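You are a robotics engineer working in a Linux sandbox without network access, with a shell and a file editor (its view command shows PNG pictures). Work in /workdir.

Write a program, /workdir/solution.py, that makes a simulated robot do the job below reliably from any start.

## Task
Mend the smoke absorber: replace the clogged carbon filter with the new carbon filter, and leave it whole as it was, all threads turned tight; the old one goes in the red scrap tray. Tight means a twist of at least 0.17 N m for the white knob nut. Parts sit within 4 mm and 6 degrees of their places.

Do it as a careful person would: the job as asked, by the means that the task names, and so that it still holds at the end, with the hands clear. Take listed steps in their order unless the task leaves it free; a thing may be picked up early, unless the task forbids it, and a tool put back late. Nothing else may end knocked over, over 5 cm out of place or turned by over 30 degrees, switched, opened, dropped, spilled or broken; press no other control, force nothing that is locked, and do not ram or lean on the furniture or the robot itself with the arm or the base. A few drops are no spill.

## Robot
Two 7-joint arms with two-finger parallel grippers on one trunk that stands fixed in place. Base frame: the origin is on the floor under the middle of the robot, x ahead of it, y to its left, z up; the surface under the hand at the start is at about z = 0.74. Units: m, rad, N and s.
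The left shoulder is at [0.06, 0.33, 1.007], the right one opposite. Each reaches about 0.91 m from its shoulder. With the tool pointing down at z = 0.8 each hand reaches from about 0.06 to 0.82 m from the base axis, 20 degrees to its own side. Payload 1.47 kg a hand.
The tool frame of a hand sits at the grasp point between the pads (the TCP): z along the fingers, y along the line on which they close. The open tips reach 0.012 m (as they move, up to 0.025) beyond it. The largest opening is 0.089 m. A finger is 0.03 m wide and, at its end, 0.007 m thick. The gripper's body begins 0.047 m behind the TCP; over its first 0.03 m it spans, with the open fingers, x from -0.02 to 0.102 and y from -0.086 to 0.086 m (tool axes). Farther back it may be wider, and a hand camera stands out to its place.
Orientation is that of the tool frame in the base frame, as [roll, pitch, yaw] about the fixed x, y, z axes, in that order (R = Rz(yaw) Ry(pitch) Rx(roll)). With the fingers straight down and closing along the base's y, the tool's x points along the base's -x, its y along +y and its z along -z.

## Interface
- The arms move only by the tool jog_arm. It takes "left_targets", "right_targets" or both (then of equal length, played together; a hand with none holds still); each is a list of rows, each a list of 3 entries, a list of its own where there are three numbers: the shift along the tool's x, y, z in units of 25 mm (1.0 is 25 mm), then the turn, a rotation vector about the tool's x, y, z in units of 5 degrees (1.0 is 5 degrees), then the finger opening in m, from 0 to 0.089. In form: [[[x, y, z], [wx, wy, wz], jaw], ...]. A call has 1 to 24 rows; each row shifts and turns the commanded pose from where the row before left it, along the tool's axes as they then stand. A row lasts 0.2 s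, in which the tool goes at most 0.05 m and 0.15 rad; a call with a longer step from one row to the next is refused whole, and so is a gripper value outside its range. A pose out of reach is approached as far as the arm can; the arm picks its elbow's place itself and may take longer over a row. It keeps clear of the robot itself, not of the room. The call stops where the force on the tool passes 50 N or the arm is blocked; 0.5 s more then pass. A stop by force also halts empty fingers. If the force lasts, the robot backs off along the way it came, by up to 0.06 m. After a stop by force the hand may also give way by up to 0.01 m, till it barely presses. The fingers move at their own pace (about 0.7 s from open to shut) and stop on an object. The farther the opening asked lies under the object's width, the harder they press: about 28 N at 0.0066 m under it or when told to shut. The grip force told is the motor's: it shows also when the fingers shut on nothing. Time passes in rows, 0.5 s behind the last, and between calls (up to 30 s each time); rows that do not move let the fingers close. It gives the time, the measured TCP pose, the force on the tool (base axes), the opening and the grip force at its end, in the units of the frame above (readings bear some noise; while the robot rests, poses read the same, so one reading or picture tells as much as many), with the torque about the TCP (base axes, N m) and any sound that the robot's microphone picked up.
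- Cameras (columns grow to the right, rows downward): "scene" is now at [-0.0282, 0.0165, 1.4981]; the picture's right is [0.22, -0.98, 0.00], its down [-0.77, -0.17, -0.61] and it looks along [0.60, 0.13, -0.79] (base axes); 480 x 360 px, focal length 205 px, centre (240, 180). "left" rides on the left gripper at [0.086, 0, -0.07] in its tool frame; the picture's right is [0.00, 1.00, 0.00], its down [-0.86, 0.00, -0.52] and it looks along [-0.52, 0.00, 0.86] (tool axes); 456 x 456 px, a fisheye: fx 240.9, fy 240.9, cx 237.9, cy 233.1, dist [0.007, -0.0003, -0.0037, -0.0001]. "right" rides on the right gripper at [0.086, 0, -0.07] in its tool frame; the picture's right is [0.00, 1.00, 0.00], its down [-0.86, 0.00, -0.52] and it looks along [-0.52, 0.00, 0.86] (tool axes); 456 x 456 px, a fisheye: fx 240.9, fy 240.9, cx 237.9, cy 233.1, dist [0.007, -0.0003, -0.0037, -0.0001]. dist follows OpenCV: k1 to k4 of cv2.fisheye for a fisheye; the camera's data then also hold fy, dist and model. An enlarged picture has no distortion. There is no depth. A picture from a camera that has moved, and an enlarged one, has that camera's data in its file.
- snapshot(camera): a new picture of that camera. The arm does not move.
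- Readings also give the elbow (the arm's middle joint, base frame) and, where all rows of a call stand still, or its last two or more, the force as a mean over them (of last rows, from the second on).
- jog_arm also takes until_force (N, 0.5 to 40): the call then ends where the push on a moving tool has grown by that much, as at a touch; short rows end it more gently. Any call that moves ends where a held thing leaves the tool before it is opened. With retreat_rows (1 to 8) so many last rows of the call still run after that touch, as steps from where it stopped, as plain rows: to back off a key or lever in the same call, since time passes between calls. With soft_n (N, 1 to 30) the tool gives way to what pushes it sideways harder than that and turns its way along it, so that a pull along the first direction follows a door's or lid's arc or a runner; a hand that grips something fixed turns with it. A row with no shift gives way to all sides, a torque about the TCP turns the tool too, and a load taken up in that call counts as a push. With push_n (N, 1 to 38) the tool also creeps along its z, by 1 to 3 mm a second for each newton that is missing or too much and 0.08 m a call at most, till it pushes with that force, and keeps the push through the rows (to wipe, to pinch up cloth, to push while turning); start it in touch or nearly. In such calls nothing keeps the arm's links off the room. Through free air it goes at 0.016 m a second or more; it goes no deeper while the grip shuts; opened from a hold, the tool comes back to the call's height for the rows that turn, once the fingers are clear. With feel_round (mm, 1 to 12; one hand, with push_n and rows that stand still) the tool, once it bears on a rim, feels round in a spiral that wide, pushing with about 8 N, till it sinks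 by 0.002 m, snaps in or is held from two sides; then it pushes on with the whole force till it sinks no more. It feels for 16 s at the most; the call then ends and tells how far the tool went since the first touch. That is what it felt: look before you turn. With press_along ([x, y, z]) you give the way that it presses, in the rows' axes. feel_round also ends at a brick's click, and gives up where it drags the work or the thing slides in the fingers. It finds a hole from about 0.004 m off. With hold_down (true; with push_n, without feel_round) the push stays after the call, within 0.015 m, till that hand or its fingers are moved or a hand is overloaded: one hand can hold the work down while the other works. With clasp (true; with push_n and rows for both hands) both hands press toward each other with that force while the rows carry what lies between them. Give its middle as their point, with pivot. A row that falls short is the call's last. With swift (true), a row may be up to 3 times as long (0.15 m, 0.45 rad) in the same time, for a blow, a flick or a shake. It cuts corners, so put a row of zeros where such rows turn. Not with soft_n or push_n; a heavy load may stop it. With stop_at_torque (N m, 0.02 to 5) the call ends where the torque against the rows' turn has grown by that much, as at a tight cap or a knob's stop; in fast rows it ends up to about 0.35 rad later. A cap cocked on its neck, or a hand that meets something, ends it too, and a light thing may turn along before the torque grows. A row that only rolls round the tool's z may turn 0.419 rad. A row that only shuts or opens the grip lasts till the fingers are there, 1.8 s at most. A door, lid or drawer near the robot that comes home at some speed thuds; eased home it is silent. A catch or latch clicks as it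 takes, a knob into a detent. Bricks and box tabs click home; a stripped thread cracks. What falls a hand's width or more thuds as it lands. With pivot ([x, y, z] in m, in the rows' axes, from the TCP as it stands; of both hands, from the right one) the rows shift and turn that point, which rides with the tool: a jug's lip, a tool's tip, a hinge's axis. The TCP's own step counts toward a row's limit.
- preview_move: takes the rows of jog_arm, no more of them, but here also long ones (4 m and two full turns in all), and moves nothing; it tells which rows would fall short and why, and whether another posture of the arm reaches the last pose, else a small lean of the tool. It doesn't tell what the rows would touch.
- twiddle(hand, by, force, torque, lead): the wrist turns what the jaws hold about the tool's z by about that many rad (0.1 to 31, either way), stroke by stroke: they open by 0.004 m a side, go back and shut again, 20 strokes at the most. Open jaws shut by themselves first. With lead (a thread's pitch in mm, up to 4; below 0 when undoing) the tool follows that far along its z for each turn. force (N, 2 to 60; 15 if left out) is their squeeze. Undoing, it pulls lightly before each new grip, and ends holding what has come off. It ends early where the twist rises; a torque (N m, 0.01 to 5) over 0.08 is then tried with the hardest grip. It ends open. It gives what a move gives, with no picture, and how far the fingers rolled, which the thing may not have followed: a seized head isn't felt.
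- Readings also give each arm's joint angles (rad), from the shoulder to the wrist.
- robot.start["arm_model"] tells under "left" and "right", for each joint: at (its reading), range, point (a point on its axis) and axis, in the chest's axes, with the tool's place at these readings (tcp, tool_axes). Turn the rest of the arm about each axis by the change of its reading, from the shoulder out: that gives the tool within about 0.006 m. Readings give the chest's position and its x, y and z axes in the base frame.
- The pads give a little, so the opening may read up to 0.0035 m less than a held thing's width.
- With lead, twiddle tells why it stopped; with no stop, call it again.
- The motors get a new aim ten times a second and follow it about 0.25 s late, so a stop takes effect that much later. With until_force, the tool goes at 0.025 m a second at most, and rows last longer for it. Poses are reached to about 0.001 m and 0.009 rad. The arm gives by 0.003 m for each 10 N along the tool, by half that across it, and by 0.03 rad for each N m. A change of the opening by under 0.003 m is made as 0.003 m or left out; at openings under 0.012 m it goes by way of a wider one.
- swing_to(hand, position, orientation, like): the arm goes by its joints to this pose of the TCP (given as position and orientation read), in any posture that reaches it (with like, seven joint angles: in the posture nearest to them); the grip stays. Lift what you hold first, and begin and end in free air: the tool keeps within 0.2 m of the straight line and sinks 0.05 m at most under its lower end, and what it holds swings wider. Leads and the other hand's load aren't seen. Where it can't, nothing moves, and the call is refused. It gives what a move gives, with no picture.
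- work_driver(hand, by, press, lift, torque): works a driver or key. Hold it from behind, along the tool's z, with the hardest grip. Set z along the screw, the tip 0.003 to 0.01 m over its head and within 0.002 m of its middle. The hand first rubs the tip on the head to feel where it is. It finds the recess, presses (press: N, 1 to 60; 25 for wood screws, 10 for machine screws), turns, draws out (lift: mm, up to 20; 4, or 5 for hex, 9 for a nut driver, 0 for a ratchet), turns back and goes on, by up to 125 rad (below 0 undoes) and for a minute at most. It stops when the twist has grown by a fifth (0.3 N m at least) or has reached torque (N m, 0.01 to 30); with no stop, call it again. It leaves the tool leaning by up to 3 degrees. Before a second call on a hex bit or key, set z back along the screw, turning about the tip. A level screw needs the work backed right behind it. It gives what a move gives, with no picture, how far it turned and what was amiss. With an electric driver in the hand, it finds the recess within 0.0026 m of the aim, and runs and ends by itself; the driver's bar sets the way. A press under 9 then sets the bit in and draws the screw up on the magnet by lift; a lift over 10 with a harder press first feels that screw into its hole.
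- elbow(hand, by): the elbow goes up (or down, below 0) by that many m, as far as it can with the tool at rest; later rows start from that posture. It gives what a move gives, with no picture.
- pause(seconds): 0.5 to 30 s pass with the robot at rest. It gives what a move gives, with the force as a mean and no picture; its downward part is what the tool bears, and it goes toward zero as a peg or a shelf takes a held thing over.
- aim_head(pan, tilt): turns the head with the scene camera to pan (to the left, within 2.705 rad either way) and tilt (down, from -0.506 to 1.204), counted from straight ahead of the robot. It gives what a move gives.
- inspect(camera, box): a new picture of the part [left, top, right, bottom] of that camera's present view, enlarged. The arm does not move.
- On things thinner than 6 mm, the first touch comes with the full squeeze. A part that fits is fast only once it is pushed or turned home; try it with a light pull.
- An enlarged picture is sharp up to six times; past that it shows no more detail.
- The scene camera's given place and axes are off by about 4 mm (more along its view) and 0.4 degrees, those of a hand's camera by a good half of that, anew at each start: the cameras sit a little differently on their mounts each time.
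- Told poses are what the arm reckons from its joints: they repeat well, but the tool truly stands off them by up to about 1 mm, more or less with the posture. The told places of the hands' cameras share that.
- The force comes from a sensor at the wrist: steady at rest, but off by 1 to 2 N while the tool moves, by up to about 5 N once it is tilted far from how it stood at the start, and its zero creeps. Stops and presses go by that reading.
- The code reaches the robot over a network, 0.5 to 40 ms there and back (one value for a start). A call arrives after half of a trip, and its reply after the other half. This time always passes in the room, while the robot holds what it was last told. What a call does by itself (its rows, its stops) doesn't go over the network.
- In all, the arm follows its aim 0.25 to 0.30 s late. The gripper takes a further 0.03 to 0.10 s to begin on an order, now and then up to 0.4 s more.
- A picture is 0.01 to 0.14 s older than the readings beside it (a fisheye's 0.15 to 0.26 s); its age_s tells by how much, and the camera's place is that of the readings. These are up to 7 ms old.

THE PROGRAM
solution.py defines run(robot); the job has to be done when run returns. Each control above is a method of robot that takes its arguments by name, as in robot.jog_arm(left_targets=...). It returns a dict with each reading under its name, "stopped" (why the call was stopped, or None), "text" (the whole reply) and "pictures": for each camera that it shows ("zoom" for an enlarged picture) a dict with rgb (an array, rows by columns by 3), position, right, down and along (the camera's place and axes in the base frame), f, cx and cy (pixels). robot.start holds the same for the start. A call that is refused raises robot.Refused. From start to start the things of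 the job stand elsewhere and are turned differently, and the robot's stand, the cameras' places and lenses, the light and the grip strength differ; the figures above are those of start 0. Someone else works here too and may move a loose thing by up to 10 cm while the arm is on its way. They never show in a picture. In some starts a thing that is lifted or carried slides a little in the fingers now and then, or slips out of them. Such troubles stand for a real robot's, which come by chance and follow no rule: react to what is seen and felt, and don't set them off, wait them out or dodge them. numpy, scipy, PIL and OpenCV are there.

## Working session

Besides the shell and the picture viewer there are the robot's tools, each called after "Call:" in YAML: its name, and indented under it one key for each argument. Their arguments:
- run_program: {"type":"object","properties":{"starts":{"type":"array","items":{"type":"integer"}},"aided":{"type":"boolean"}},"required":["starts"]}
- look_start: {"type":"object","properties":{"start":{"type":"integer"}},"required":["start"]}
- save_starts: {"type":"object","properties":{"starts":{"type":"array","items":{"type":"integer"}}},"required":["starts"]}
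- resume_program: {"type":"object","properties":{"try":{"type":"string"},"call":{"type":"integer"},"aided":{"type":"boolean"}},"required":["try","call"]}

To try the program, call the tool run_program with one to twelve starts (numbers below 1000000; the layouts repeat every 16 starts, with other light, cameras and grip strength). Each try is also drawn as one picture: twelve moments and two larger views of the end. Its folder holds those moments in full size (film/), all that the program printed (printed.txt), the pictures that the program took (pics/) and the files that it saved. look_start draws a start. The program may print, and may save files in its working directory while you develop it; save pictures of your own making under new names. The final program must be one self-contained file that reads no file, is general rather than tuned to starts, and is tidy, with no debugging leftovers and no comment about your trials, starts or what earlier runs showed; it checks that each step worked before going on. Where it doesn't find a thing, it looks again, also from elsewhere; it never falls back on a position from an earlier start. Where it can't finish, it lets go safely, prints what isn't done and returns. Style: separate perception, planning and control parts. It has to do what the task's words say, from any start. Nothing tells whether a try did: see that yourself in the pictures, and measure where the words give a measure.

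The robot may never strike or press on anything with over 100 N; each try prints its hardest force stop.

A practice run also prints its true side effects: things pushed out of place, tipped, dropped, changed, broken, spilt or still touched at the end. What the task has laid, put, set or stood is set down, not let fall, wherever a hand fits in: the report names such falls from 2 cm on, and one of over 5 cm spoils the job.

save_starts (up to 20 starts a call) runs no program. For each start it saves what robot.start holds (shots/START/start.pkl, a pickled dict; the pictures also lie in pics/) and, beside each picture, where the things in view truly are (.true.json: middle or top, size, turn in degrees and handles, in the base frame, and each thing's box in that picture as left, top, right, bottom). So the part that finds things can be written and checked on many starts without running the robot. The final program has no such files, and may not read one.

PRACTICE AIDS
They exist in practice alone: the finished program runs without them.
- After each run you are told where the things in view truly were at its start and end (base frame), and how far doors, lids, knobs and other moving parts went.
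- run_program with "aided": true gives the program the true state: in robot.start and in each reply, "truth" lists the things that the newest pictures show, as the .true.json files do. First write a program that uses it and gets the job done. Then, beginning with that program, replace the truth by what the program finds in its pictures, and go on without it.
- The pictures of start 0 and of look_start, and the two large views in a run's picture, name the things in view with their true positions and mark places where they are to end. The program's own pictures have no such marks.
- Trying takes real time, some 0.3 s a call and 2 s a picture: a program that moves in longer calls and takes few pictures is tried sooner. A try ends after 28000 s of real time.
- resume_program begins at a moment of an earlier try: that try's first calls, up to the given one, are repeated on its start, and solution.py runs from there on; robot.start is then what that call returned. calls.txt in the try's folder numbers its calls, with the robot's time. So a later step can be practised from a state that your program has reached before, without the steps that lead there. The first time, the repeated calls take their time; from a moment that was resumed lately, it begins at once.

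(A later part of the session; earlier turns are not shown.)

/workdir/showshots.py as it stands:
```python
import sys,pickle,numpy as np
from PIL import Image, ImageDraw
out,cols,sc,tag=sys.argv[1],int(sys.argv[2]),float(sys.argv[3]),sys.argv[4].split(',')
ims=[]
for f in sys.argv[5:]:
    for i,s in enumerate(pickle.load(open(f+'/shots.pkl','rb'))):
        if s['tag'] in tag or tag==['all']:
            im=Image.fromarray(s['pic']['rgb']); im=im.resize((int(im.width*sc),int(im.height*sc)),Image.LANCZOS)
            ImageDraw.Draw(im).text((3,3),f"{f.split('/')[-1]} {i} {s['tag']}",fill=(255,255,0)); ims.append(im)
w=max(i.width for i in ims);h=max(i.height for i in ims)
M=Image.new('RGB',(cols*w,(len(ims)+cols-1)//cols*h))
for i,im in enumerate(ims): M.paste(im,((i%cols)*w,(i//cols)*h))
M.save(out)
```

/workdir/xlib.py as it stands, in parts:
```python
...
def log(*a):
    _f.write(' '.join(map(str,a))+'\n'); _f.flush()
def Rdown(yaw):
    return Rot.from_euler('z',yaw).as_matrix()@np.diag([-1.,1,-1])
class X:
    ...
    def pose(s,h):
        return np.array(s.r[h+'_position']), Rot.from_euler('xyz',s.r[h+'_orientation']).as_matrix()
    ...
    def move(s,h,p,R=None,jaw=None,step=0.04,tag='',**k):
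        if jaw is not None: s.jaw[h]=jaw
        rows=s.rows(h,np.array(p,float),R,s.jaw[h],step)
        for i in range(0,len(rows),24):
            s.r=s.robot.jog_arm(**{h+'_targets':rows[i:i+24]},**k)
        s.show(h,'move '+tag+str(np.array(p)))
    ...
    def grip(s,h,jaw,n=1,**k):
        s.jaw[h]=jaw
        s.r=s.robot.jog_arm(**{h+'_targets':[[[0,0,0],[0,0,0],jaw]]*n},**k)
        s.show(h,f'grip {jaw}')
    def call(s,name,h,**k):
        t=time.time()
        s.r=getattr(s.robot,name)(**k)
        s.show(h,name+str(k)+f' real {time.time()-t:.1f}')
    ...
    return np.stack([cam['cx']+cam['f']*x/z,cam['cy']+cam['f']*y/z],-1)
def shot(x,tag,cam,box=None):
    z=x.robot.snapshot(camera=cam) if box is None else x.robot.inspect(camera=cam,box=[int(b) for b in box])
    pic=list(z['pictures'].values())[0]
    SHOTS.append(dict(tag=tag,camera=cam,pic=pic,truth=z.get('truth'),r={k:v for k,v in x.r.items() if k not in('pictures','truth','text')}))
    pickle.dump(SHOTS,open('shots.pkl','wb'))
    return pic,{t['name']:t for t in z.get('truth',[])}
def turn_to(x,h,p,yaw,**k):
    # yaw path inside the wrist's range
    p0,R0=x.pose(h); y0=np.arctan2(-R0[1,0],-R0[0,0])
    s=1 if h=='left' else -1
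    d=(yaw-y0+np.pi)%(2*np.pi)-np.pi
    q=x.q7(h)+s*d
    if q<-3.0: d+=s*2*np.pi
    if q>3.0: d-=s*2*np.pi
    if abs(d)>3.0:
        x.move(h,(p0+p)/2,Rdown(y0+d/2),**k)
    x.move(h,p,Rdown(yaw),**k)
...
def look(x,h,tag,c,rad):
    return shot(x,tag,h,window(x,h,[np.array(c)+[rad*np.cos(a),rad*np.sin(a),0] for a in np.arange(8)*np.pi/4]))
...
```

View /workdir/v.png

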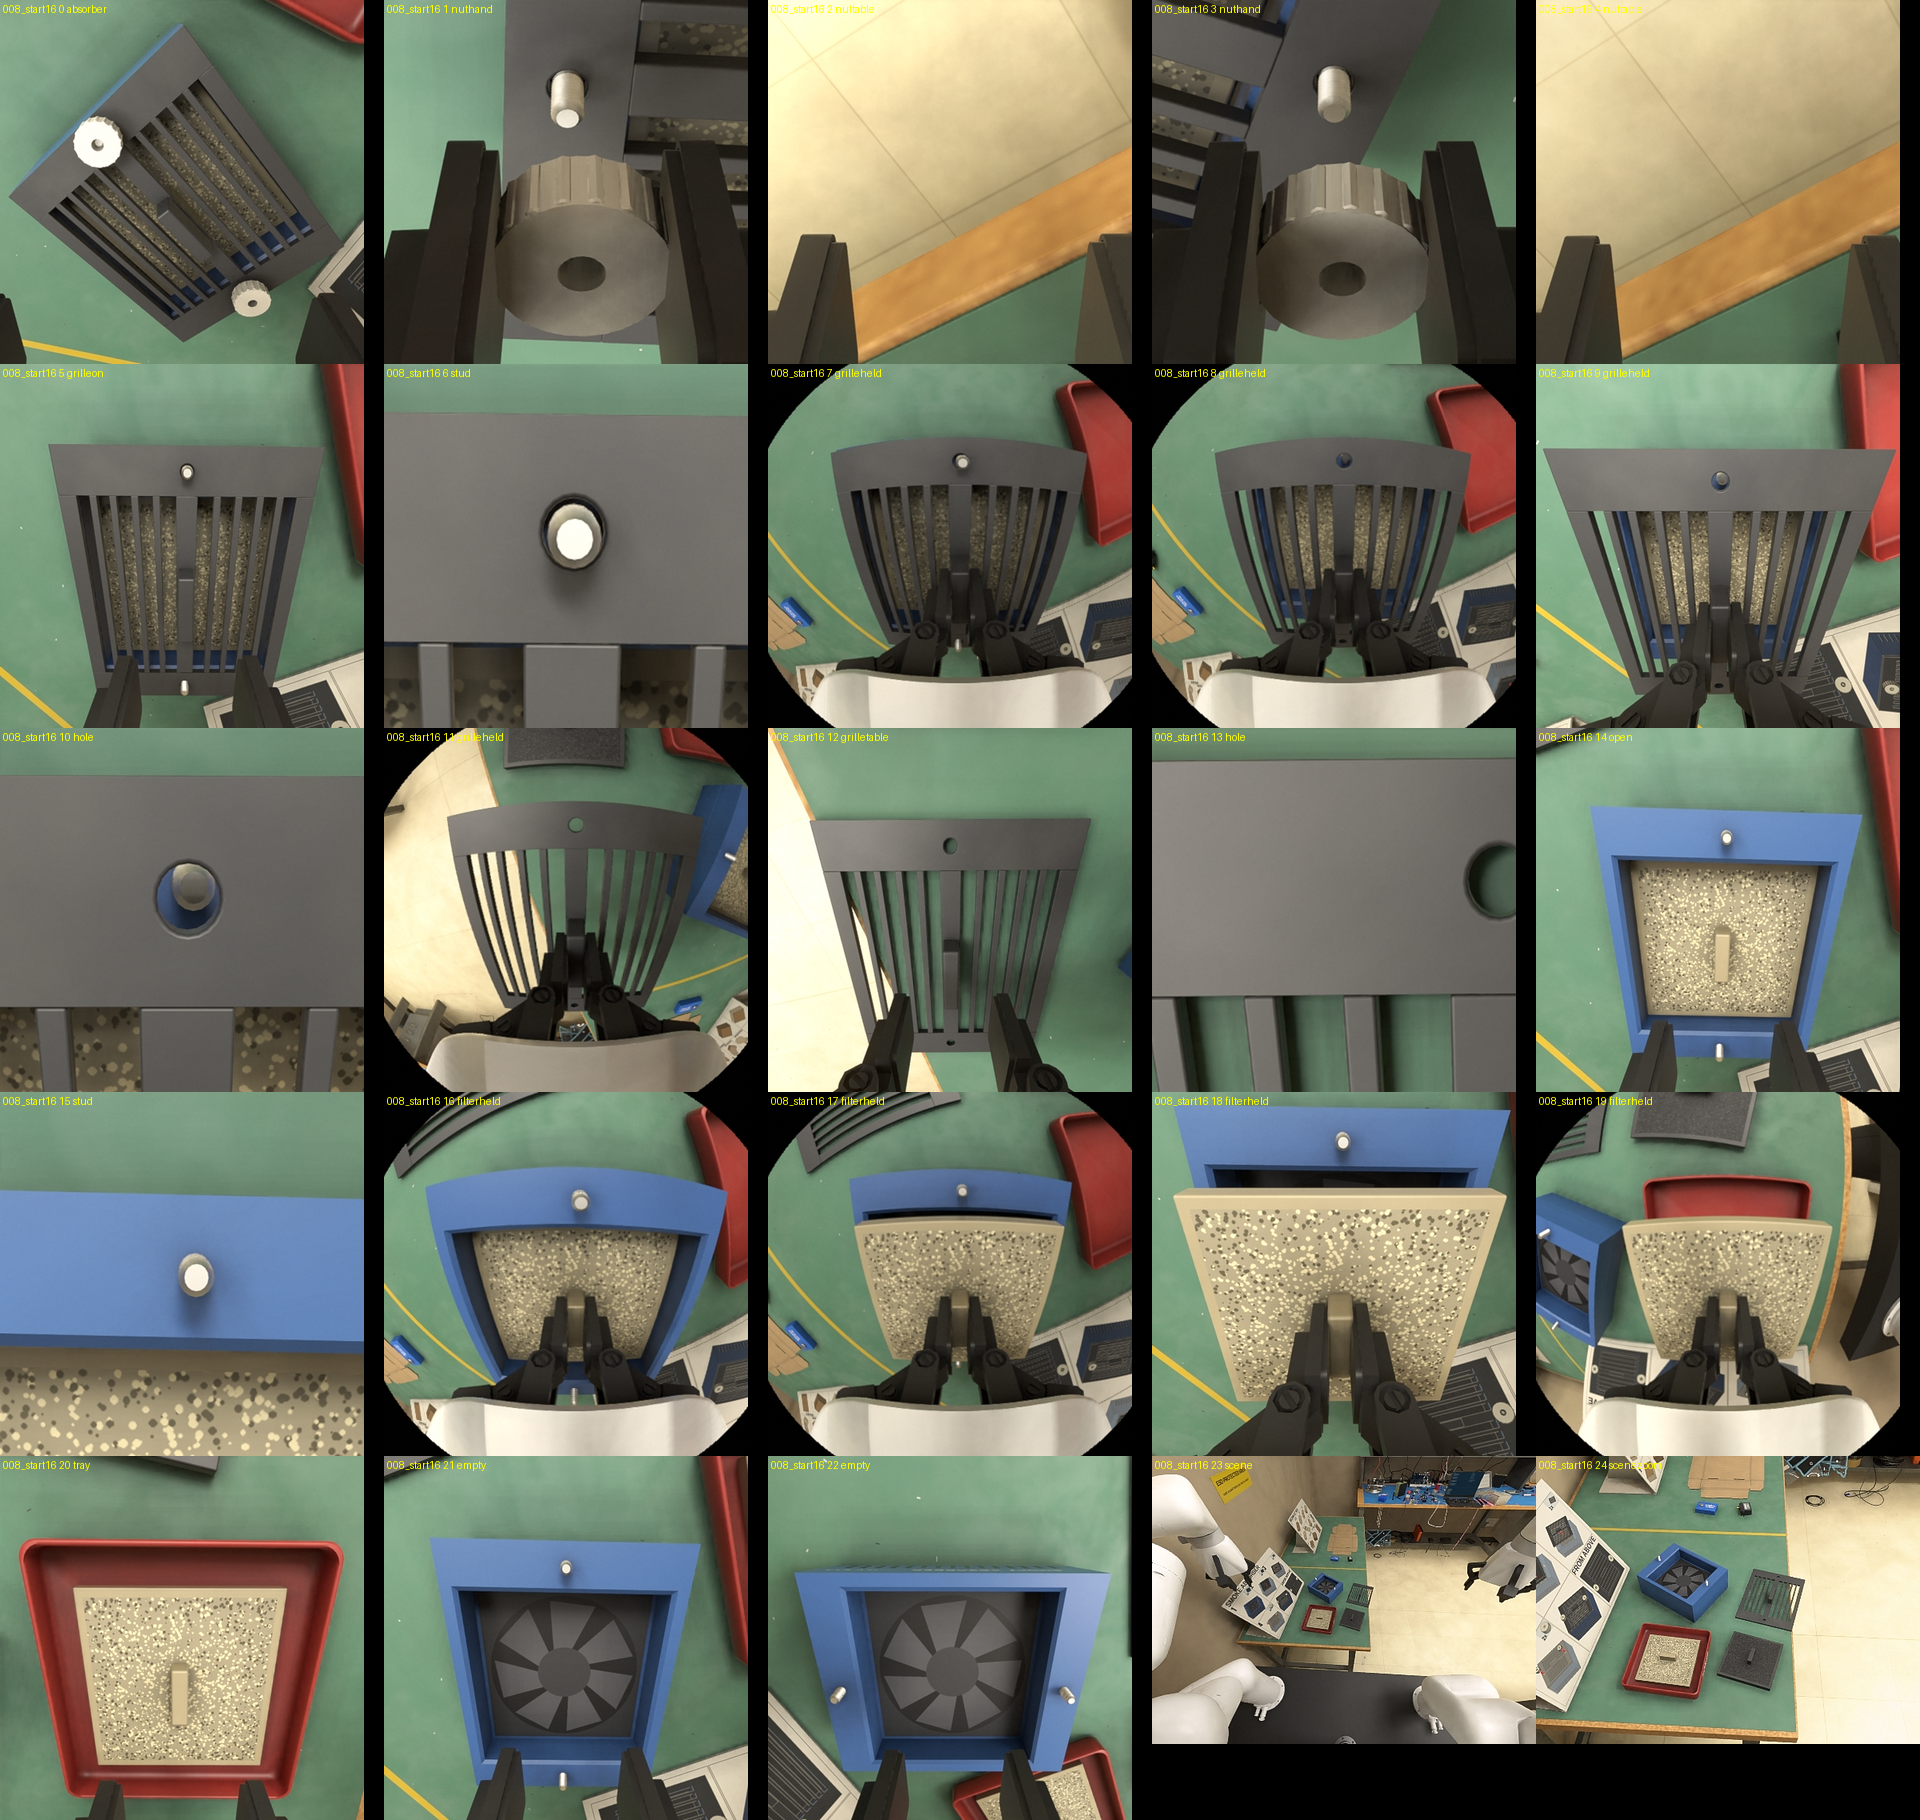

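```bash
cd /workdir; cat > rect.py <<'E'
import pickle,numpy as np,cv2
from scipy.spatial.transform import Rotation as Rot
def project(cam,P):
    d=np.asarray(P)-cam['position']; x=d@cam['right']; y=d@cam['down']; z=d@cam['along']
    if cam.get('model')=='fisheye':
        r=np.hypot(x,y)+1e-12; t=np.arctan2(r,z); k=cam['dist']
        td=t*(1+k[0]*t**2+k[1]*t**4+k[2]*t**6+k[3]*t**8)
        return np.stack([cam['cx']+cam['f']*td*x/r,cam['cy']+cam['fy']*td*y/r],-1)
    return np.stack([cam['cx']+cam['f']*x/z,cam['cy']+cam['f']*y/z],-1)
def rect(pic,c,yaw,half,res,grid=0.01):
    n=int(2*half/res); g=(np.arange(n)-n/2+0.5)*res
    X,Y=np.meshgrid(g,-g); cs,sn=np.cos(yaw),np.sin(yaw)
    P=np.stack([c[0]+cs*X-sn*Y,c[1]+sn*X+cs*Y,np.full_like(X,c[2])],-1)
    uv=project(pic,P).astype(np.float32)
    im=cv2.remap(pic['rgb'],uv[...,0],uv[...,1],cv2.INTER_CUBIC)
    return im
if __name__=='__main__':
    S=pickle.load(open('runs/008_start16/shots.pkl','rb'))
    print({k:v for k,v in S[7]['pic'].items() if k!='rgb'})
    A=[0.644,0.164]; y=np.radians(58.3)
    ims=[rect(S[5]['pic'],A+[0.815],y,0.1,0.00025),rect(S[21]['pic'],A+[0.81],y,0.1,0.00025),rect(S[14]['pic'],A+[0.788],y,0.1,0.00025),rect(S[20]['pic'],[0.427,0.171,0.768],np.radians(85),0.1,0.00025)]
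    for im in ims:
        for i in range(0,800,40):
            im[:8,i]=255; im[i,:8]=255; im[398:402,i]=(255,0,0); im[i,398:402]=(255,0,0)
    cv2.imwrite('v.png',np.vstack([np.hstack(ims[:2]),np.hstack(ims[2:])])[...,::-1])
    for nm,im in (('grille',rect(S[5]['pic'],A+[0.815],y,0.1,0.0001)),('body',rect(S[21]['pic'],A+[0.81],y,0.1,0.0001))):
        g=im.astype(float)
        for ax,prof in (('y',g[:,550:650].mean(1)),('x',g[680:720].mean(0))):
            d=np.linalg.norm(np.gradient(cv2.GaussianBlur(prof,(1,0),sigmaX=0.01,sigmaY=2),axis=0),axis=1)
            pk=[i for i in range(3,len(d)-3) if d[i]==d[max(0,i-5):i+6].max() and d[i]>1.0]
            print(nm,ax,[(round((i-999.5)/10,1),round(d[i],1)) for i in pk])
E
python3 rect.py | sed 's/np.float64//g'
```

```text
{'position': array([0.6011, 0.0911, 0.9119]), 'right': array([-0.8581,  0.5134,  0.0018]), 'down': array([0.4387, 0.7314, 0.5221]), 'along': array([ 0.2668,  0.4487, -0.8529]), 'f': 240.9, 'cx': 237.9, 'cy': 233.1, 'fy': 240.9, 'dist': array([ 0.007 , -0.0003, -0.0037, -0.0001]), 'model': 'fisheye', 'age_s': 0.238}
grille y [(-94.5, (1.4)), (-93.5, (1.5)), (-92.5, (1.7)), (-70.0, (5.7)), (-60.2, (10.1)), (-58.9, (1.5)), (-53.0, (9.0)), (-49.4, (9.0)), (-48.0, (6.2)), (-47.0, (2.5)), (-44.8, (1.6)), (-41.9, (2.9)), (-38.5, (7.4)), (-37.4, (3.9)), (-36.0, (2.8)), (-34.6, (4.8)), (-33.5, (1.1)), (-31.9, (1.4)), (-30.6, (2.0)), (-29.9, (2.1)), (-26.6, (5.9)), (-25.8, (2.6)), (-23.9, (3.0)), (-22.1, (3.4)), (-20.1, (1.8)), (-18.6, (5.4)), (-14.8, (6.0)), (-13.9, (3.8)), (-11.7, (3.1)), (-9.8, (1.6)), (-8.4, (1.6)), (-5.0, (3.3)), (5.8, (2.0)), (6.8, (2.4)), (8.2, (2.1)), (9.2, (5.0)), (12.3, (2.5)), (15.2, (5.0)), (15.8, (5.5)), (19.4, (5.6)), (21.6, (1.8)), (22.8, (2.6)), (23.9, (1.4)), (24.9, (2.6)), (25.9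, (1.3)), (26.9, (5.1)), (27.8, (7.2)), (31.6, (5.2)), (33.1, (4.0)), (35.0, (1.6)), (36.5, (1.7)), (37.5, (4.0)), (38.6, (6.1)), (39.6, (8.5)), (43.0, (4.4)), (44.1, (2.0)), (45.1, (1.4)), (46.8, (1.5)), (49.4, (5.0)), (50.6, (10.2)), (54.2, (11.8)), (60.0, (3.1)), (61.6, (10.7)), (71.3, (10.2))]
grille x [(-88.5, (1.5)), (-87.3, (2.2)), (-63.5, (7.1)), (-55.8, (1.5)), (-52.4, (2.2)), (-50.5, (1.7)), (-47.5, (1.4)), (-46.5, (3.0)), (-45.5, (1.8)), (-44.1, (1.2)), (-42.5, (1.6)), (-39.1, (1.4)), (-37.6, (2.8)), (-36.6, (2.8)), (-33.4, (1.8)), (-31.9, (1.3)), (-31.1, (2.6)), (-28.9, (2.1)), (-26.1, (3.3)), (-24.9, (2.6)), (-23.6, (2.2)), (-20.1, (1.3)), (-18.1, (3.1)), (-16.4, (1.2)), (-14.4, (1.9)), (-11.7, (1.4)), (-9.3, (2.3)), (-7.5, (1.8)), (-5.5, (3.2)), (-4.2, (2.3)), (-2.5, (2.0)), (-1.6, (1.6)), (-0.7, (3.6)), (0.6, (4.9)), (1.9, (1.9)), (3.8, (2.2)), (4.8, (3.4)), (6.0, (3.5)), (7.0, (1.5)), (9.1, (1.3)), (13.2, (1.0)), (14.8, (1.9)), (15.9, (2.7)), (19.1, (1.5)), (20.9, (1.3)), (21.9, (2.5)), (23.1, (3.4)), (30.9, (1.2)), (31.6, (1.2)), (33.2, (1.2)), (40.4, (3.2)), (54.4, (4.1)), (58.0, (5.5)), (62.0, (4.8)), (88.2, (1.1)), (91.0, (7.7)), (97.3, (3.1)), (99.2, (3.8))]
body y [(-92.8, (1.5)), (-91.3, (1.2)), (-89.8, (1.3)), (-67.2, (6.0)), (-60.2, (3.9)), (-56.9, (12.0)), (-48.2, (6.0)), (-46.1, (5.1)), (-27.9, (1.1)), (-8.2, (1.3)), (-5.0, (1.4)), (11.8, (8.0)), (18.9, (1.7)), (20.2, (1.6)), (21.9, (1.5)), (54.6, (4.5)), (56.9, (6.6)), (65.2, (14.2)), (68.5, (7.2)), (75.7, (4.3))]
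body x [(-86.8, (1.4)), (-85.3, (9.4)), (-62.1, (14.2)), (-60.0, (13.1)), (-39.9, (1.1)), (-38.8, (1.0)), (-35.9, (1.0)), (-21.2, (8.0)), (-11.6, (8.1)), (13.2, (2.3)), (14.4, (2.5)), (39.1, (4.3)), (41.2, (3.1)), (61.4, (8.7)), (66.0, (4.7)), (89.3, (2.4)), (92.2, (1.3)), (96.7, (8.4))]
```

View /workdir/v.png

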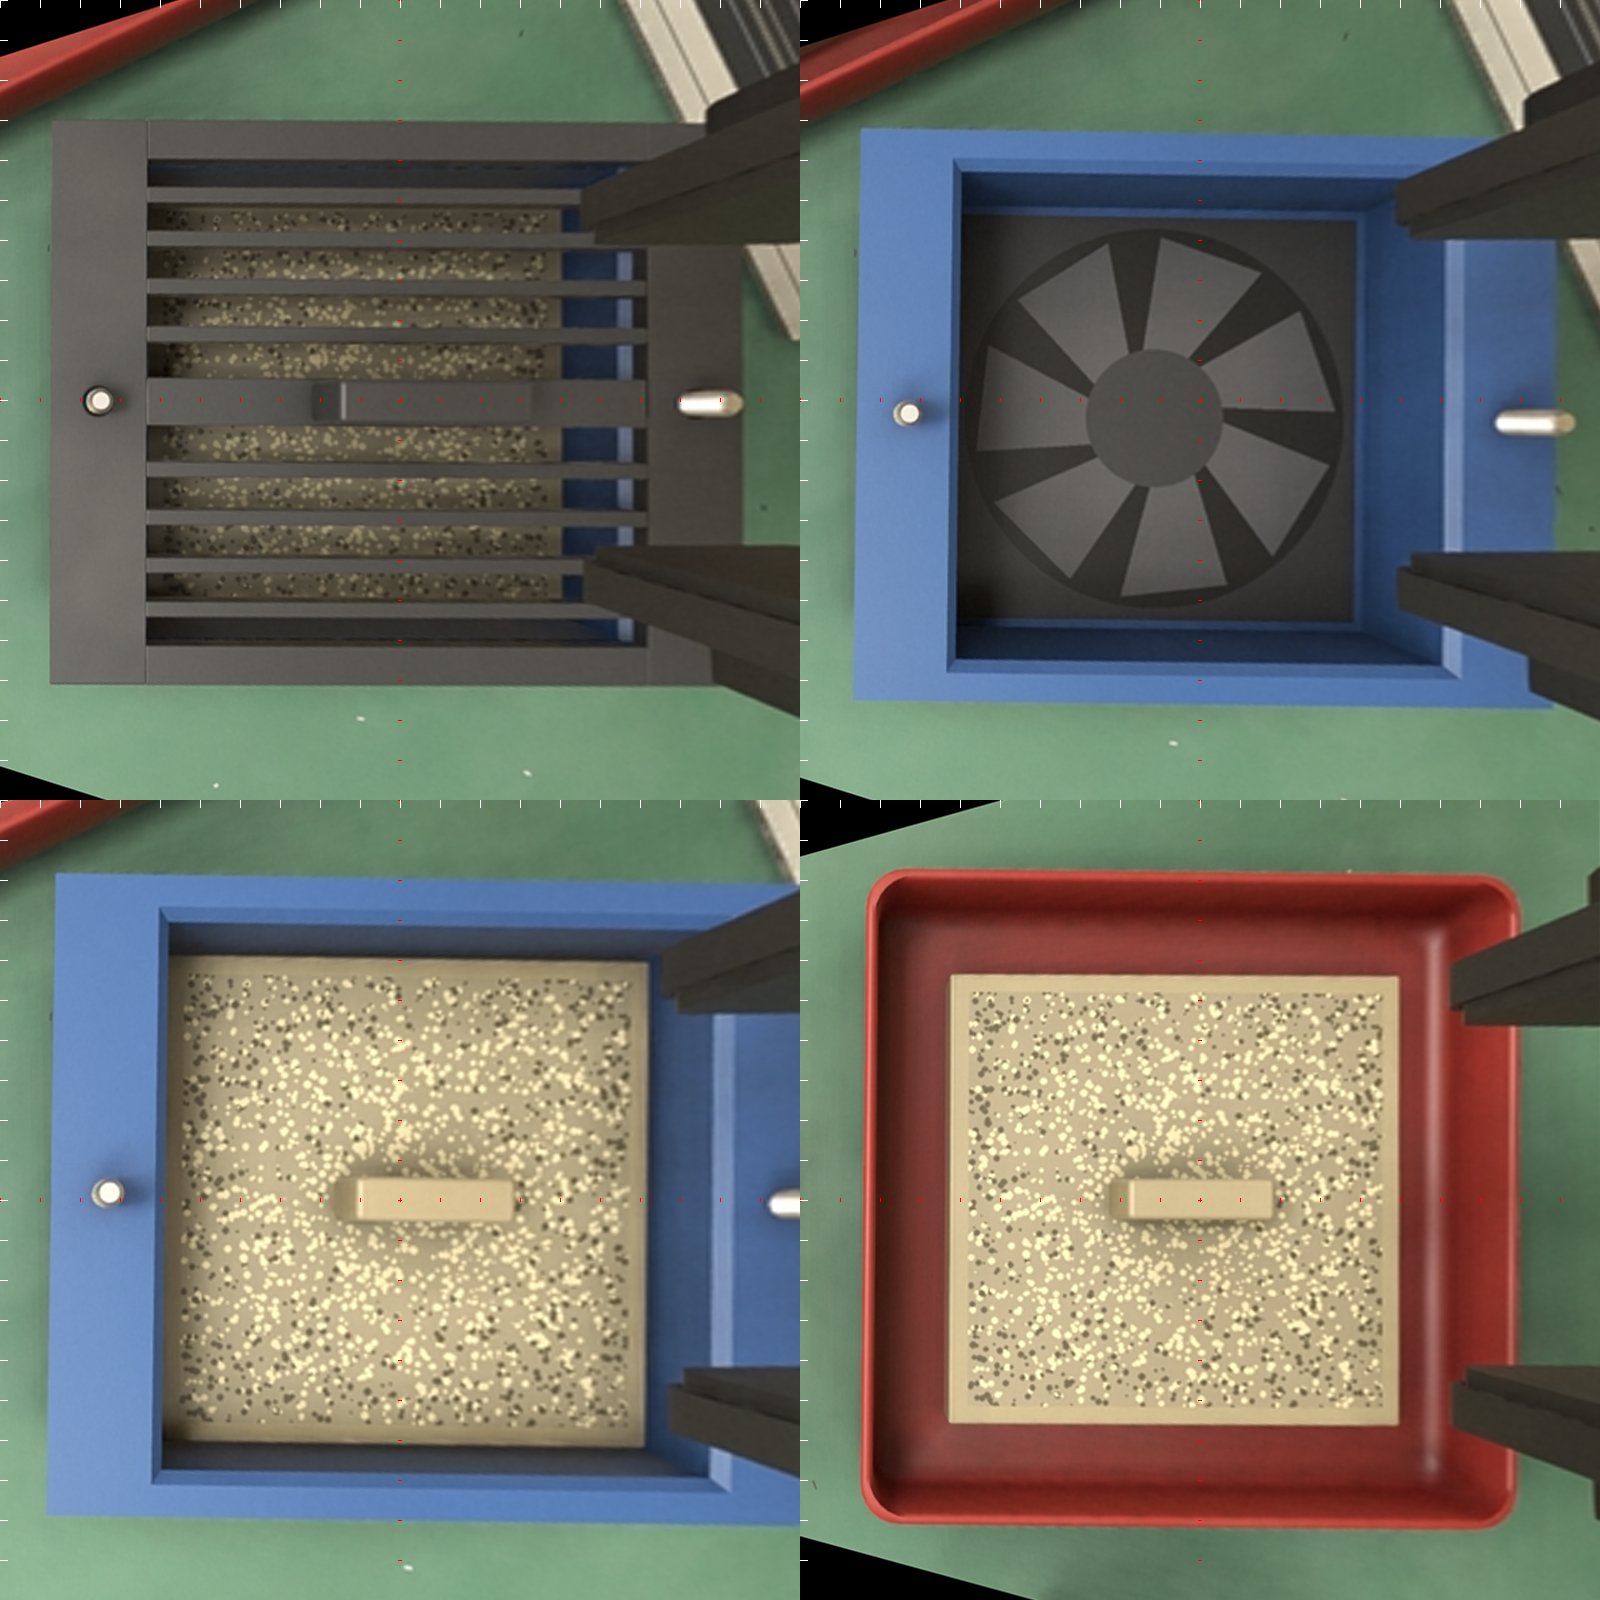

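```bash
cd /workdir; python3 - <<'E'
s=open('xlib.py').read()
s=s.replace("def shot(x,tag,cam,box=None):\n","def shot(x,tag,cam,box=None):\n    if cam!='scene': x.grip(cam,x.jaw[cam])\n")
s=s.replace("if q<-3.0: d+=s*2*np.pi\n    if q>3.0: d-=s*2*np.pi","""az=lambda v:np.arctan2(v[1]-0.33*s,v[0]-0.06)
    q-=s*(az(p)-az(p0))
    if q<-3.14: d+=s*2*np.pi
    if q>3.14: d-=s*2*np.pi""")
open('xlib.py','w').write(s)
E
cat xlib.py > solution.py; cat >> solution.py <<'E'
def run(robot):
    x=X(robot); t0=time.time(); log('wall',t0)
    for h,s in(('left',1),('right',-1)):
        p=x.pose(h)[0]
        if p[2]<1.1: x.move(h,[p[0],p[1],1.1])
        x.move(h,[0.33,0.38*s,1.16],Rdown(0.8*s))
        x.call('elbow',h,hand=h,by=0.2)
        log('elbow',x.r[h+'_elbow'],x.r[h+'_joint angles'])
    x.r=robot.aim_head(pan=0.0,tilt=0.87)
    x.r=robot.pause(seconds=0.5)
    pic,T=shot(x,'scene','scene')
    uv=project(pic,[[0.24,0.42,0.74],[0.24,-0.42,0.74],[1.0,0.42,1.0],[1.0,-0.42,1.0]])
    pic,T=shot(x,'scenezoom','scene',[*uv.min(0),*uv.max(0)])
    S={'left':np.array([.06,.33]),'right':np.array([.06,-.33])}
    a=np.array(T['smoke absorber']['centre'])
    h=min(S,key=lambda k:np.linalg.norm(a[:2]-S[k])); s=1 if h=='left' else -1
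    d=a[:2]-S[h]; n=np.linalg.norm(d); c=S[h]+d*min(1,0.66/n); az=np.arctan2(d[1],d[0])
    x.move(h,[0.45,0.1*s,1.1])
    for w in(1.0,3.1,5.2):
        turn_to(x,h,np.array([c[0],c[1],0.94]),az+w*s)
        look(x,h,'absorber',a+[0,0,0.03],0.125)
    x.move(h,[0.45,0.1*s,1.05]); turn_to(x,h,np.array([0.33,0.38*s,1.13]),0.5*s)
    a=np.array(T['new carbon filter']['centre'])
    h=min(S,key=lambda k:np.linalg.norm(a[:2]-S[k])); s=1 if h=='left' else -1
    d=a[:2]-S[h]; az=np.arctan2(d[1],d[0])
    x.move(h,[0.45,0.1*s,1.1])
    for w in(1.0,3.1,5.2):
        turn_to(x,h,np.array([a[0],a[1],0.89]),az+w*s)
        look(x,h,'filter',a,0.11)
    log('wall',time.time(),time.time()-t0)
E
```

```text
(no output)
```

Call:
run_program:
  starts: [18,20,21,22,23,25,26,27,28,29,30,31]
  aided: true

```text
start 18: the program ran to its end; ended at 49 s after 33 calls; force stops 0; side effects: none; picture: runs/009_start18/film.png
truly, at the start (base frame, m): smoke absorber middle [0.696, -0.044, 0.783], turned -53.0 degrees; new carbon filter middle [0.438, -0.094, 0.754], turned -102.0 degrees; absorber grille middle [0.696, -0.044, 0.822], turned -53.0 degrees; white knob nut middle [0.651, 0.016, 0.822], turned -53.0 degrees; white knob nut middle [0.742, -0.104, 0.822], turned -53.0 degrees; clogged carbon filter middle [0.696, -0.044, 0.792], turned -53.0 degrees; red scrap tray top [0.45, 0.085, 0.744], turned 0.0 degrees; scrap tray middle [0.45, 0.085, 0.754], turned 0.0 degrees; leaflet middle [0.622, 0.32, 0.873], turned 1.0 degrees
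truly, at the end (base frame, m): smoke absorber middle [0.696, -0.044, 0.783], turned -53.0 degrees; new carbon filter middle [0.438, -0.094, 0.754], turned -102.0 degrees; absorber grille middle [0.696, -0.044, 0.822], turned -53.0 degrees; white knob nut middle [0.651, 0.016, 0.822], turned -53.0 degrees; white knob nut middle [0.742, -0.104, 0.822], turned -53.0 degrees; clogged carbon filter middle [0.696, -0.044, 0.792], turned -53.0 degrees; red scrap tray top [0.45, 0.085, 0.744], turned 0.0 degrees; scrap tray middle [0.45, 0.085, 0.754], turned 0.0 degrees; leaflet middle [0.622, 0.32, 0.873], turned 1.0 degrees

start 20: the program ran to its end; ended at 48 s after 33 calls; force stops 0; side effects: none; picture: runs/009_start20/film.png
truly, at the start (base frame, m): smoke absorber middle [0.698, 0.046, 0.783], turned 52.0 degrees; new carbon filter middle [0.489, -0.107, 0.754], turned -23.0 degrees; absorber grille middle [0.698, 0.046, 0.822], turned 52.0 degrees; white knob nut middle [0.651, -0.013, 0.822], turned 52.0 degrees; white knob nut middle [0.745, 0.104, 0.822], turned 52.0 degrees; clogged carbon filter middle [0.698, 0.046, 0.792], turned 52.0 degrees; red scrap tray top [0.45, 0.085, 0.744], turned 0.0 degrees; scrap tray middle [0.45, 0.085, 0.754], turned 0.0 degrees; leaflet middle [0.675, 0.324, 0.873], turned 10.0 degrees
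truly, at the end (base frame, m): smoke absorber middle [0.698, 0.046, 0.783], turned 52.0 degrees; new carbon filter middle [0.489, -0.107, 0.754], turned -23.0 degrees; absorber grille middle [0.698, 0.046, 0.822], turned 52.0 degrees; white knob nut middle [0.651, -0.013, 0.822], turned 52.0 degrees; white knob nut middle [0.745, 0.104, 0.822], turned 52.0 degrees; clogged carbon filter middle [0.698, 0.046, 0.792], turned 52.0 degrees; red scrap tray top [0.45, 0.085, 0.744], turned 0.0 degrees; scrap tray middle [0.45, 0.085, 0.754], turned 0.0 degrees; leaflet middle [0.675, 0.324, 0.873], turned 10.0 degrees

start 21: the program ran to its end; ended at 53 s after 33 calls; force stops 0; side effects: none; picture: runs/009_start21/film.png
truly, at the start (base frame, m): smoke absorber middle [0.681, -0.047, 0.783], turned -16.0 degrees; new carbon filter middle [0.45, -0.099, 0.754], turned 69.0 degrees; absorber grille middle [0.681, -0.047, 0.822], turned -16.0 degrees; white knob nut middle [0.608, -0.026, 0.822], turned -16.0 degrees; white knob nut middle [0.753, -0.067, 0.822], turned -16.0 degrees; clogged carbon filter middle [0.681, -0.047, 0.792], turned -16.0 degrees; red scrap tray top [0.45, 0.085, 0.744], turned 0.0 degrees; scrap tray middle [0.45, 0.085, 0.754], turned 0.0 degrees; leaflet middle [0.717, 0.32, 0.873], turned 6.0 degrees
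truly, at the end (base frame, m): smoke absorber middle [0.681, -0.047, 0.783], turned -16.0 degrees; new carbon filter middle [0.45, -0.099, 0.754], turned 69.0 degrees; absorber grille middle [0.681, -0.047, 0.822], turned -16.0 degrees; white knob nut middle [0.608, -0.026, 0.822], turned -16.0 degrees; white knob nut middle [0.753, -0.067, 0.822], turned -16.0 degrees; clogged carbon filter middle [0.681, -0.047, 0.792], turned -16.0 degrees; red scrap tray top [0.45, 0.085, 0.744], turned 0.0 degrees; scrap tray middle [0.45, 0.085, 0.754], turned 0.0 degrees; leaflet middle [0.717, 0.32, 0.873], turned 6.0 degrees

start 22: the program ran to its end; ended at 47 s after 33 calls; force stops 0; side effects: none; picture: runs/009_start22/film.png
truly, at the start (base frame, m): smoke absorber middle [0.669, 0.042, 0.783], turned 30.0 degrees; new carbon filter middle [0.403, -0.105, 0.754], turned 113.0 degrees; absorber grille middle [0.669, 0.042, 0.822], turned 30.0 degrees; white knob nut middle [0.604, 0.004, 0.822], turned 30.0 degrees; white knob nut middle [0.734, 0.08, 0.822], turned 30.0 degrees; clogged carbon filter middle [0.669, 0.042, 0.792], turned 30.0 degrees; red scrap tray top [0.4, 0.085, 0.744], turned 0.0 degrees; leaflet middle [0.557, 0.344, 0.873], turned 5.0 degrees; scrap tray middle [0.4, 0.085, 0.754], turned 0.0 degrees
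truly, at the end (base frame, m): smoke absorber middle [0.669, 0.042, 0.783], turned 30.0 degrees; new carbon filter middle [0.403, -0.105, 0.754], turned 113.0 degrees; absorber grille middle [0.669, 0.042, 0.822], turned 30.0 degrees; white knob nut middle [0.604, 0.004, 0.822], turned 30.0 degrees; white knob nut middle [0.734, 0.08, 0.822], turned 30.0 degrees; clogged carbon filter middle [0.669, 0.042, 0.792], turned 30.0 degrees; red scrap tray top [0.4, 0.085, 0.744], turned 0.0 degrees; scrap tray middle [0.4, 0.085, 0.754], turned 0.0 degrees; leaflet middle [0.557, 0.344, 0.873], turned 5.0 degrees

start 23: the program ran to its end; ended at 51 s after 33 calls; force stops 0; side effects: none; picture: runs/009_start23/film.png
truly, at the start (base frame, m): smoke absorber middle [0.669, 0.074, 0.783], turned 26.0 degrees; new carbon filter middle [0.407, -0.11, 0.754], turned 10.0 degrees; absorber grille middle [0.669, 0.074, 0.822], turned 26.0 degrees; white knob nut middle [0.601, 0.042, 0.822], turned 26.0 degrees; white knob nut middle [0.736, 0.107, 0.822], turned 26.0 degrees; clogged carbon filter middle [0.669, 0.074, 0.792], turned 26.0 degrees; red scrap tray top [0.4, 0.085, 0.744], turned 0.0 degrees; leaflet middle [0.564, 0.347, 0.873], turned -2.0 degrees; scrap tray middle [0.4, 0.085, 0.754], turned 0.0 degrees
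truly, at the end (base frame, m): smoke absorber middle [0.669, 0.074, 0.783], turned 26.0 degrees; new carbon filter middle [0.407, -0.11, 0.754], turned 10.0 degrees; absorber grille middle [0.669, 0.074, 0.822], turned 26.0 degrees; white knob nut middle [0.601, 0.042, 0.822], turned 26.0 degrees; white knob nut middle [0.736, 0.107, 0.822], turned 26.0 degrees; clogged carbon filter middle [0.669, 0.074, 0.792], turned 26.0 degrees; red scrap tray top [0.4, 0.085, 0.744], turned 0.0 degrees; scrap tray middle [0.4, 0.085, 0.754], turned 0.0 degrees; leaflet middle [0.564, 0.347, 0.873], turned -2.0 degrees

start 25: the program ran to its end; ended at 43 s after 33 calls; force stops 0; side effects: none; picture: runs/009_start25/film.png
truly, at the start (base frame, m): smoke absorber middle [0.682, 0.062, 0.783], turned -5.0 degrees; new carbon filter middle [0.486, -0.11, 0.754], turned 170.0 degrees; absorber grille middle [0.682, 0.062, 0.822], turned -5.0 degrees; white knob nut middle [0.607, 0.068, 0.822], turned -5.0 degrees; white knob nut middle [0.756, 0.055, 0.822], turned -5.0 degrees; clogged carbon filter middle [0.682, 0.062, 0.792], turned -5.0 degrees; red scrap tray top [0.4, 0.085, 0.744], turned 0.0 degrees; scrap tray middle [0.4, 0.085, 0.754], turned 0.0 degrees; leaflet middle [0.625, 0.364, 0.873], turned 1.0 degrees
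truly, at the end (base frame, m): smoke absorber middle [0.682, 0.062, 0.783], turned -5.0 degrees; new carbon filter middle [0.486, -0.11, 0.754], turned 170.0 degrees; absorber grille middle [0.682, 0.062, 0.822], turned -5.0 degrees; white knob nut middle [0.607, 0.068, 0.822], turned -5.0 degrees; white knob nut middle [0.756, 0.055, 0.822], turned -5.0 degrees; clogged carbon filter middle [0.682, 0.062, 0.792], turned -5.0 degrees; red scrap tray top [0.4, 0.085, 0.744], turned 0.0 degrees; scrap tray middle [0.4, 0.085, 0.754], turned 0.0 degrees; leaflet middle [0.625, 0.364, 0.873], turned 1.0 degrees

start 26: the program ran to its end; ended at 50 s after 33 calls; force stops 0; side effects: none; picture: runs/009_start26/film.png
truly, at the start (base frame, m): smoke absorber middle [0.679, -0.048, 0.783], turned -19.0 degrees; new carbon filter middle [0.674, 0.138, 0.754], turned 4.0 degrees; absorber grille middle [0.679, -0.048, 0.822], turned -19.0 degrees; white knob nut middle [0.608, -0.024, 0.822], turned -19.0 degrees; white knob nut middle [0.75, -0.072, 0.822], turned -19.0 degrees; clogged carbon filter middle [0.679, -0.048, 0.792], turned -19.0 degrees; red scrap tray top [0.372, -0.07, 0.744], turned 87.0 degrees; scrap tray middle [0.372, -0.07, 0.754], turned 87.0 degrees; leaflet middle [0.595, 0.349, 0.873], turned 6.0 degrees
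truly, at the end (base frame, m): smoke absorber middle [0.679, -0.048, 0.783], turned -19.0 degrees; new carbon filter middle [0.674, 0.138, 0.754], turned 4.0 degrees; absorber grille middle [0.679, -0.048, 0.822], turned -19.0 degrees; white knob nut middle [0.608, -0.024, 0.822], turned -19.0 degrees; white knob nut middle [0.75, -0.072, 0.822], turned -19.0 degrees; clogged carbon filter middle [0.679, -0.048, 0.792], turned -19.0 degrees; red scrap tray top [0.372, -0.07, 0.744], turned 87.0 degrees; leaflet middle [0.595, 0.349, 0.873], turned 6.0 degrees; pulse tester middle [0.985, 0.04, 0.75], turned 80.0 degrees; scrap tray middle [0.372, -0.07, 0.754], turned 87.0 degrees; servo motor middle [0.984, -0.077, 0.75], turned 12.0 degrees

start 27: the program ran to its end; ended at 48 s after 32 calls; force stops 0; side effects: none; picture: runs/009_start27/film.png
truly, at the start (base frame, m): smoke absorber middle [0.681, 0.117, 0.783], turned -31.0 degrees; new carbon filter middle [0.431, -0.092, 0.754], turned -15.0 degrees; absorber grille middle [0.681, 0.117, 0.822], turned -31.0 degrees; white knob nut middle [0.617, 0.155, 0.822], turned -31.0 degrees; white knob nut middle [0.745, 0.078, 0.822], turned -31.0 degrees; clogged carbon filter middle [0.681, 0.117, 0.792], turned -31.0 degrees; red scrap tray top [0.4, 0.085, 0.744], turned 0.0 degrees; leaflet middle [0.523, 0.34, 0.873], turned 0.0 degrees; scrap tray middle [0.4, 0.085, 0.754], turned 0.0 degrees
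truly, at the end (base frame, m): smoke absorber middle [0.681, 0.117, 0.783], turned -31.0 degrees; new carbon filter middle [0.431, -0.092, 0.754], turned -15.0 degrees; absorber grille middle [0.681, 0.117, 0.822], turned -31.0 degrees; white knob nut middle [0.617, 0.155, 0.822], turned -31.0 degrees; white knob nut middle [0.745, 0.078, 0.822], turned -31.0 degrees; clogged carbon filter middle [0.681, 0.117, 0.792], turned -31.0 degrees; red scrap tray top [0.4, 0.085, 0.744], turned 0.0 degrees; scrap tray middle [0.4, 0.085, 0.754], turned 0.0 degrees; leaflet middle [0.523, 0.34, 0.873], turned 0.0 degrees

start 28: the program ran to its end; ended at 49 s after 33 calls; force stops 0; side effects: none; picture: runs/009_start28/film.png
truly, at the start (base frame, m): smoke absorber middle [0.633, 0.123, 0.783], turned 4.0 degrees; new carbon filter middle [0.621, -0.118, 0.754], turned -77.0 degrees; absorber grille middle [0.633, 0.123, 0.822], turned 4.0 degrees; white knob nut middle [0.558, 0.118, 0.822], turned 4.0 degrees; white knob nut middle [0.708, 0.128, 0.822], turned 4.0 degrees; clogged carbon filter middle [0.633, 0.123, 0.792], turned 4.0 degrees; red scrap tray top [0.4, 0.085, 0.744], turned 0.0 degrees; leaflet middle [0.672, 0.327, 0.873], turned 4.0 degrees; scrap tray middle [0.4, 0.085, 0.754], turned 0.0 degrees
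truly, at the end (base frame, m): smoke absorber middle [0.633, 0.123, 0.783], turned 4.0 degrees; new carbon filter middle [0.621, -0.118, 0.754], turned -77.0 degrees; absorber grille middle [0.633, 0.123, 0.822], turned 4.0 degrees; white knob nut middle [0.558, 0.118, 0.822], turned 4.0 degrees; white knob nut middle [0.708, 0.128, 0.822], turned 4.0 degrees; clogged carbon filter middle [0.633, 0.123, 0.792], turned 4.0 degrees; red scrap tray top [0.4, 0.085, 0.744], turned 0.0 degrees; scrap tray middle [0.4, 0.085, 0.754], turned 0.0 degrees; servo motor middle [0.984, -0.077, 0.75], turned 12.0 degrees; pulse tester middle [0.985, 0.04, 0.75], turned 80.0 degrees; leaflet middle [0.672, 0.327, 0.873], turned 4.0 degrees

start 29: the program ran to its end; ended at 46 s after 32 calls; force stops 0; side effects: none; picture: runs/009_start29/film.png
truly, at the start (base frame, m): smoke absorber middle [0.692, 0.005, 0.783], turned -23.0 degrees; new carbon filter middle [0.452, -0.103, 0.754], turned 121.0 degrees; absorber grille middle [0.692, 0.005, 0.822], turned -23.0 degrees; white knob nut middle [0.622, 0.034, 0.822], turned -23.0 degrees; white knob nut middle [0.761, -0.024, 0.822], turned -23.0 degrees; clogged carbon filter middle [0.692, 0.005, 0.792], turned -23.0 degrees; red scrap tray top [0.4, 0.085, 0.744], turned 0.0 degrees; scrap tray middle [0.4, 0.085, 0.754], turned 0.0 degrees; leaflet middle [0.607, 0.339, 0.873], turned 8.0 degrees
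truly, at the end (base frame, m): smoke absorber middle [0.692, 0.005, 0.783], turned -23.0 degrees; new carbon filter middle [0.452, -0.103, 0.754], turned 121.0 degrees; absorber grille middle [0.692, 0.005, 0.822], turned -23.0 degrees; white knob nut middle [0.622, 0.034, 0.822], turned -23.0 degrees; white knob nut middle [0.761, -0.024, 0.822], turned -23.0 degrees; clogged carbon filter middle [0.692, 0.005, 0.792], turned -23.0 degrees; red scrap tray top [0.4, 0.085, 0.744], turned 0.0 degrees; scrap tray middle [0.4, 0.085, 0.754], turned 0.0 degrees; leaflet middle [0.607, 0.339, 0.873], turned 8.0 degrees

start 30: the program ran to its end; ended at 47 s after 33 calls; force stops 0; side effects: none; picture: runs/009_start30/film.png
truly, at the start (base frame, m): smoke absorber middle [0.694, 0.04, 0.783], turned 32.0 degrees; new carbon filter middle [0.43, -0.125, 0.754], turned 173.0 degrees; absorber grille middle [0.694, 0.04, 0.822], turned 32.0 degrees; white knob nut middle [0.631, 0.0, 0.822], turned 32.0 degrees; white knob nut middle [0.758, 0.079, 0.822], turned 32.0 degrees; clogged carbon filter middle [0.694, 0.04, 0.792], turned 32.0 degrees; red scrap tray top [0.451, 0.072, 0.744], turned 2.0 degrees; scrap tray middle [0.451, 0.072, 0.754], turned 2.0 degrees; leaflet middle [0.618, 0.334, 0.873], turned -9.0 degrees
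truly, at the end (base frame, m): smoke absorber middle [0.694, 0.04, 0.783], turned 32.0 degrees; new carbon filter middle [0.43, -0.125, 0.754], turned 173.0 degrees; absorber grille middle [0.694, 0.04, 0.822], turned 32.0 degrees; white knob nut middle [0.631, 0.0, 0.822], turned 32.0 degrees; white knob nut middle [0.758, 0.079, 0.822], turned 32.0 degrees; clogged carbon filter middle [0.694, 0.04, 0.792], turned 32.0 degrees; red scrap tray top [0.451, 0.072, 0.744], turned 2.0 degrees; scrap tray middle [0.451, 0.072, 0.754], turned 2.0 degrees; leaflet middle [0.618, 0.334, 0.873], turned -9.0 degrees

start 31: the program ran to its end; ended at 47 s after 33 calls; force stops 0; side effects: none; picture: runs/009_start31/film.png
truly, at the start (base frame, m): smoke absorber middle [0.651, 0.161, 0.783], turned 3.0 degrees; new carbon filter middle [0.696, -0.064, 0.754], turned -89.0 degrees; absorber grille middle [0.651, 0.161, 0.822], turned 3.0 degrees; white knob nut middle [0.576, 0.156, 0.822], turned 3.0 degrees; white knob nut middle [0.726, 0.165, 0.822], turned 3.0 degrees; clogged carbon filter middle [0.651, 0.161, 0.792], turned 3.0 degrees; red scrap tray top [0.434, -0.001, 0.744], turned 16.0 degrees; scrap tray middle [0.434, -0.001, 0.754], turned 16.0 degrees; leaflet middle [0.65, 0.371, 0.873], turned 1.0 degrees
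truly, at the end (base frame, m): smoke absorber middle [0.651, 0.161, 0.783], turned 3.0 degrees; new carbon filter middle [0.696, -0.064, 0.754], turned -89.0 degrees; absorber grille middle [0.651, 0.161, 0.822], turned 3.0 degrees; white knob nut middle [0.576, 0.156, 0.822], turned 3.0 degrees; white knob nut middle [0.726, 0.165, 0.822], turned 3.0 degrees; clogged carbon filter middle [0.651, 0.161, 0.792], turned 3.0 degrees; red scrap tray top [0.434, -0.001, 0.744], turned 16.0 degrees; scrap tray middle [0.434, -0.001, 0.754], turned 16.0 degrees; servo motor middle [1.034, -0.077, 0.75], turned 12.0 degrees; pulse tester middle [1.035, 0.04, 0.75], turned 80.0 degrees; leaflet middle [0.65, 0.371, 0.873], turned 1.0 degrees
```

```bash
cd /workdir; grep -h -e wall runs/009*/log.txt | paste - -; grep -h '^elbow' runs/009*/log.txt | head -8; python3 showshots.py v.png 4 1 scenezoom runs/009*
```

```text
wall 1798148072.0480988	wall 1798148134.6562278 62.608129262924194
wall 1798148137.513632	wall 1798148189.1516309 51.637999296188354
wall 1798148071.0651443	wall 1798148133.7598214 62.69467759132385
wall 1798148138.4848063	wall 1798148187.7095125 49.22470664978027
wall 1798148102.5646703	wall 1798148162.7953296 60.23065972328186
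wall 1798148101.0617387	wall 1798148153.9228222 52.86108374595642
wall 1798148104.7570436	wall 1798148165.4174955 60.660452365875244
wall 1798148071.7755754	wall 1798148128.0077672 56.232192516326904
wall 1798148138.5784075	wall 1798148190.9659128 52.387505769729614
wall 1798148140.4317434	wall 1798148189.1382687 48.706525802612305
wall 1798148100.9750938	wall 1798148158.17209 57.196996450424194
wall 1798148070.3729763	wall 1798148127.2752333 56.902257442474365
elbow [0.013, 0.384, 1.2958] [0.731, -0.415, -0.171, 2.028, -0.066, 1.527, -2.426]
elbow [-0.069, -0.3809, 1.271] [0.274, -0.653, -0.265, 2.025, -0.162, 1.751, -2.314]
elbow [-0.0461, 0.3729, 1.2818] [0.314, -0.569, -0.166, 2.065, -0.091, 1.637, -2.485]
elbow [-0.067, -0.397, 1.2681] [0.37, -0.668, -0.316, 2.023, -0.197, 1.758, -2.258]
elbow [0.0091, 0.367, 1.298] [0.499, -0.387, -0.154, 1.995, -0.059, 1.527, -2.587]
elbow [-0.0661, -0.4039, 1.266] [0.41, -0.679, -0.339, 2.023, -0.211, 1.766, -2.241]
elbow [0.0129, 0.3762, 1.2968] [0.557, -0.389, -0.271, 1.993, -0.099, 1.524, -2.684]
elbow [-0.0661, -0.3939, 1.2691] [0.358, -0.663, -0.311, 2.019, -0.194, 1.763, -2.265]
```

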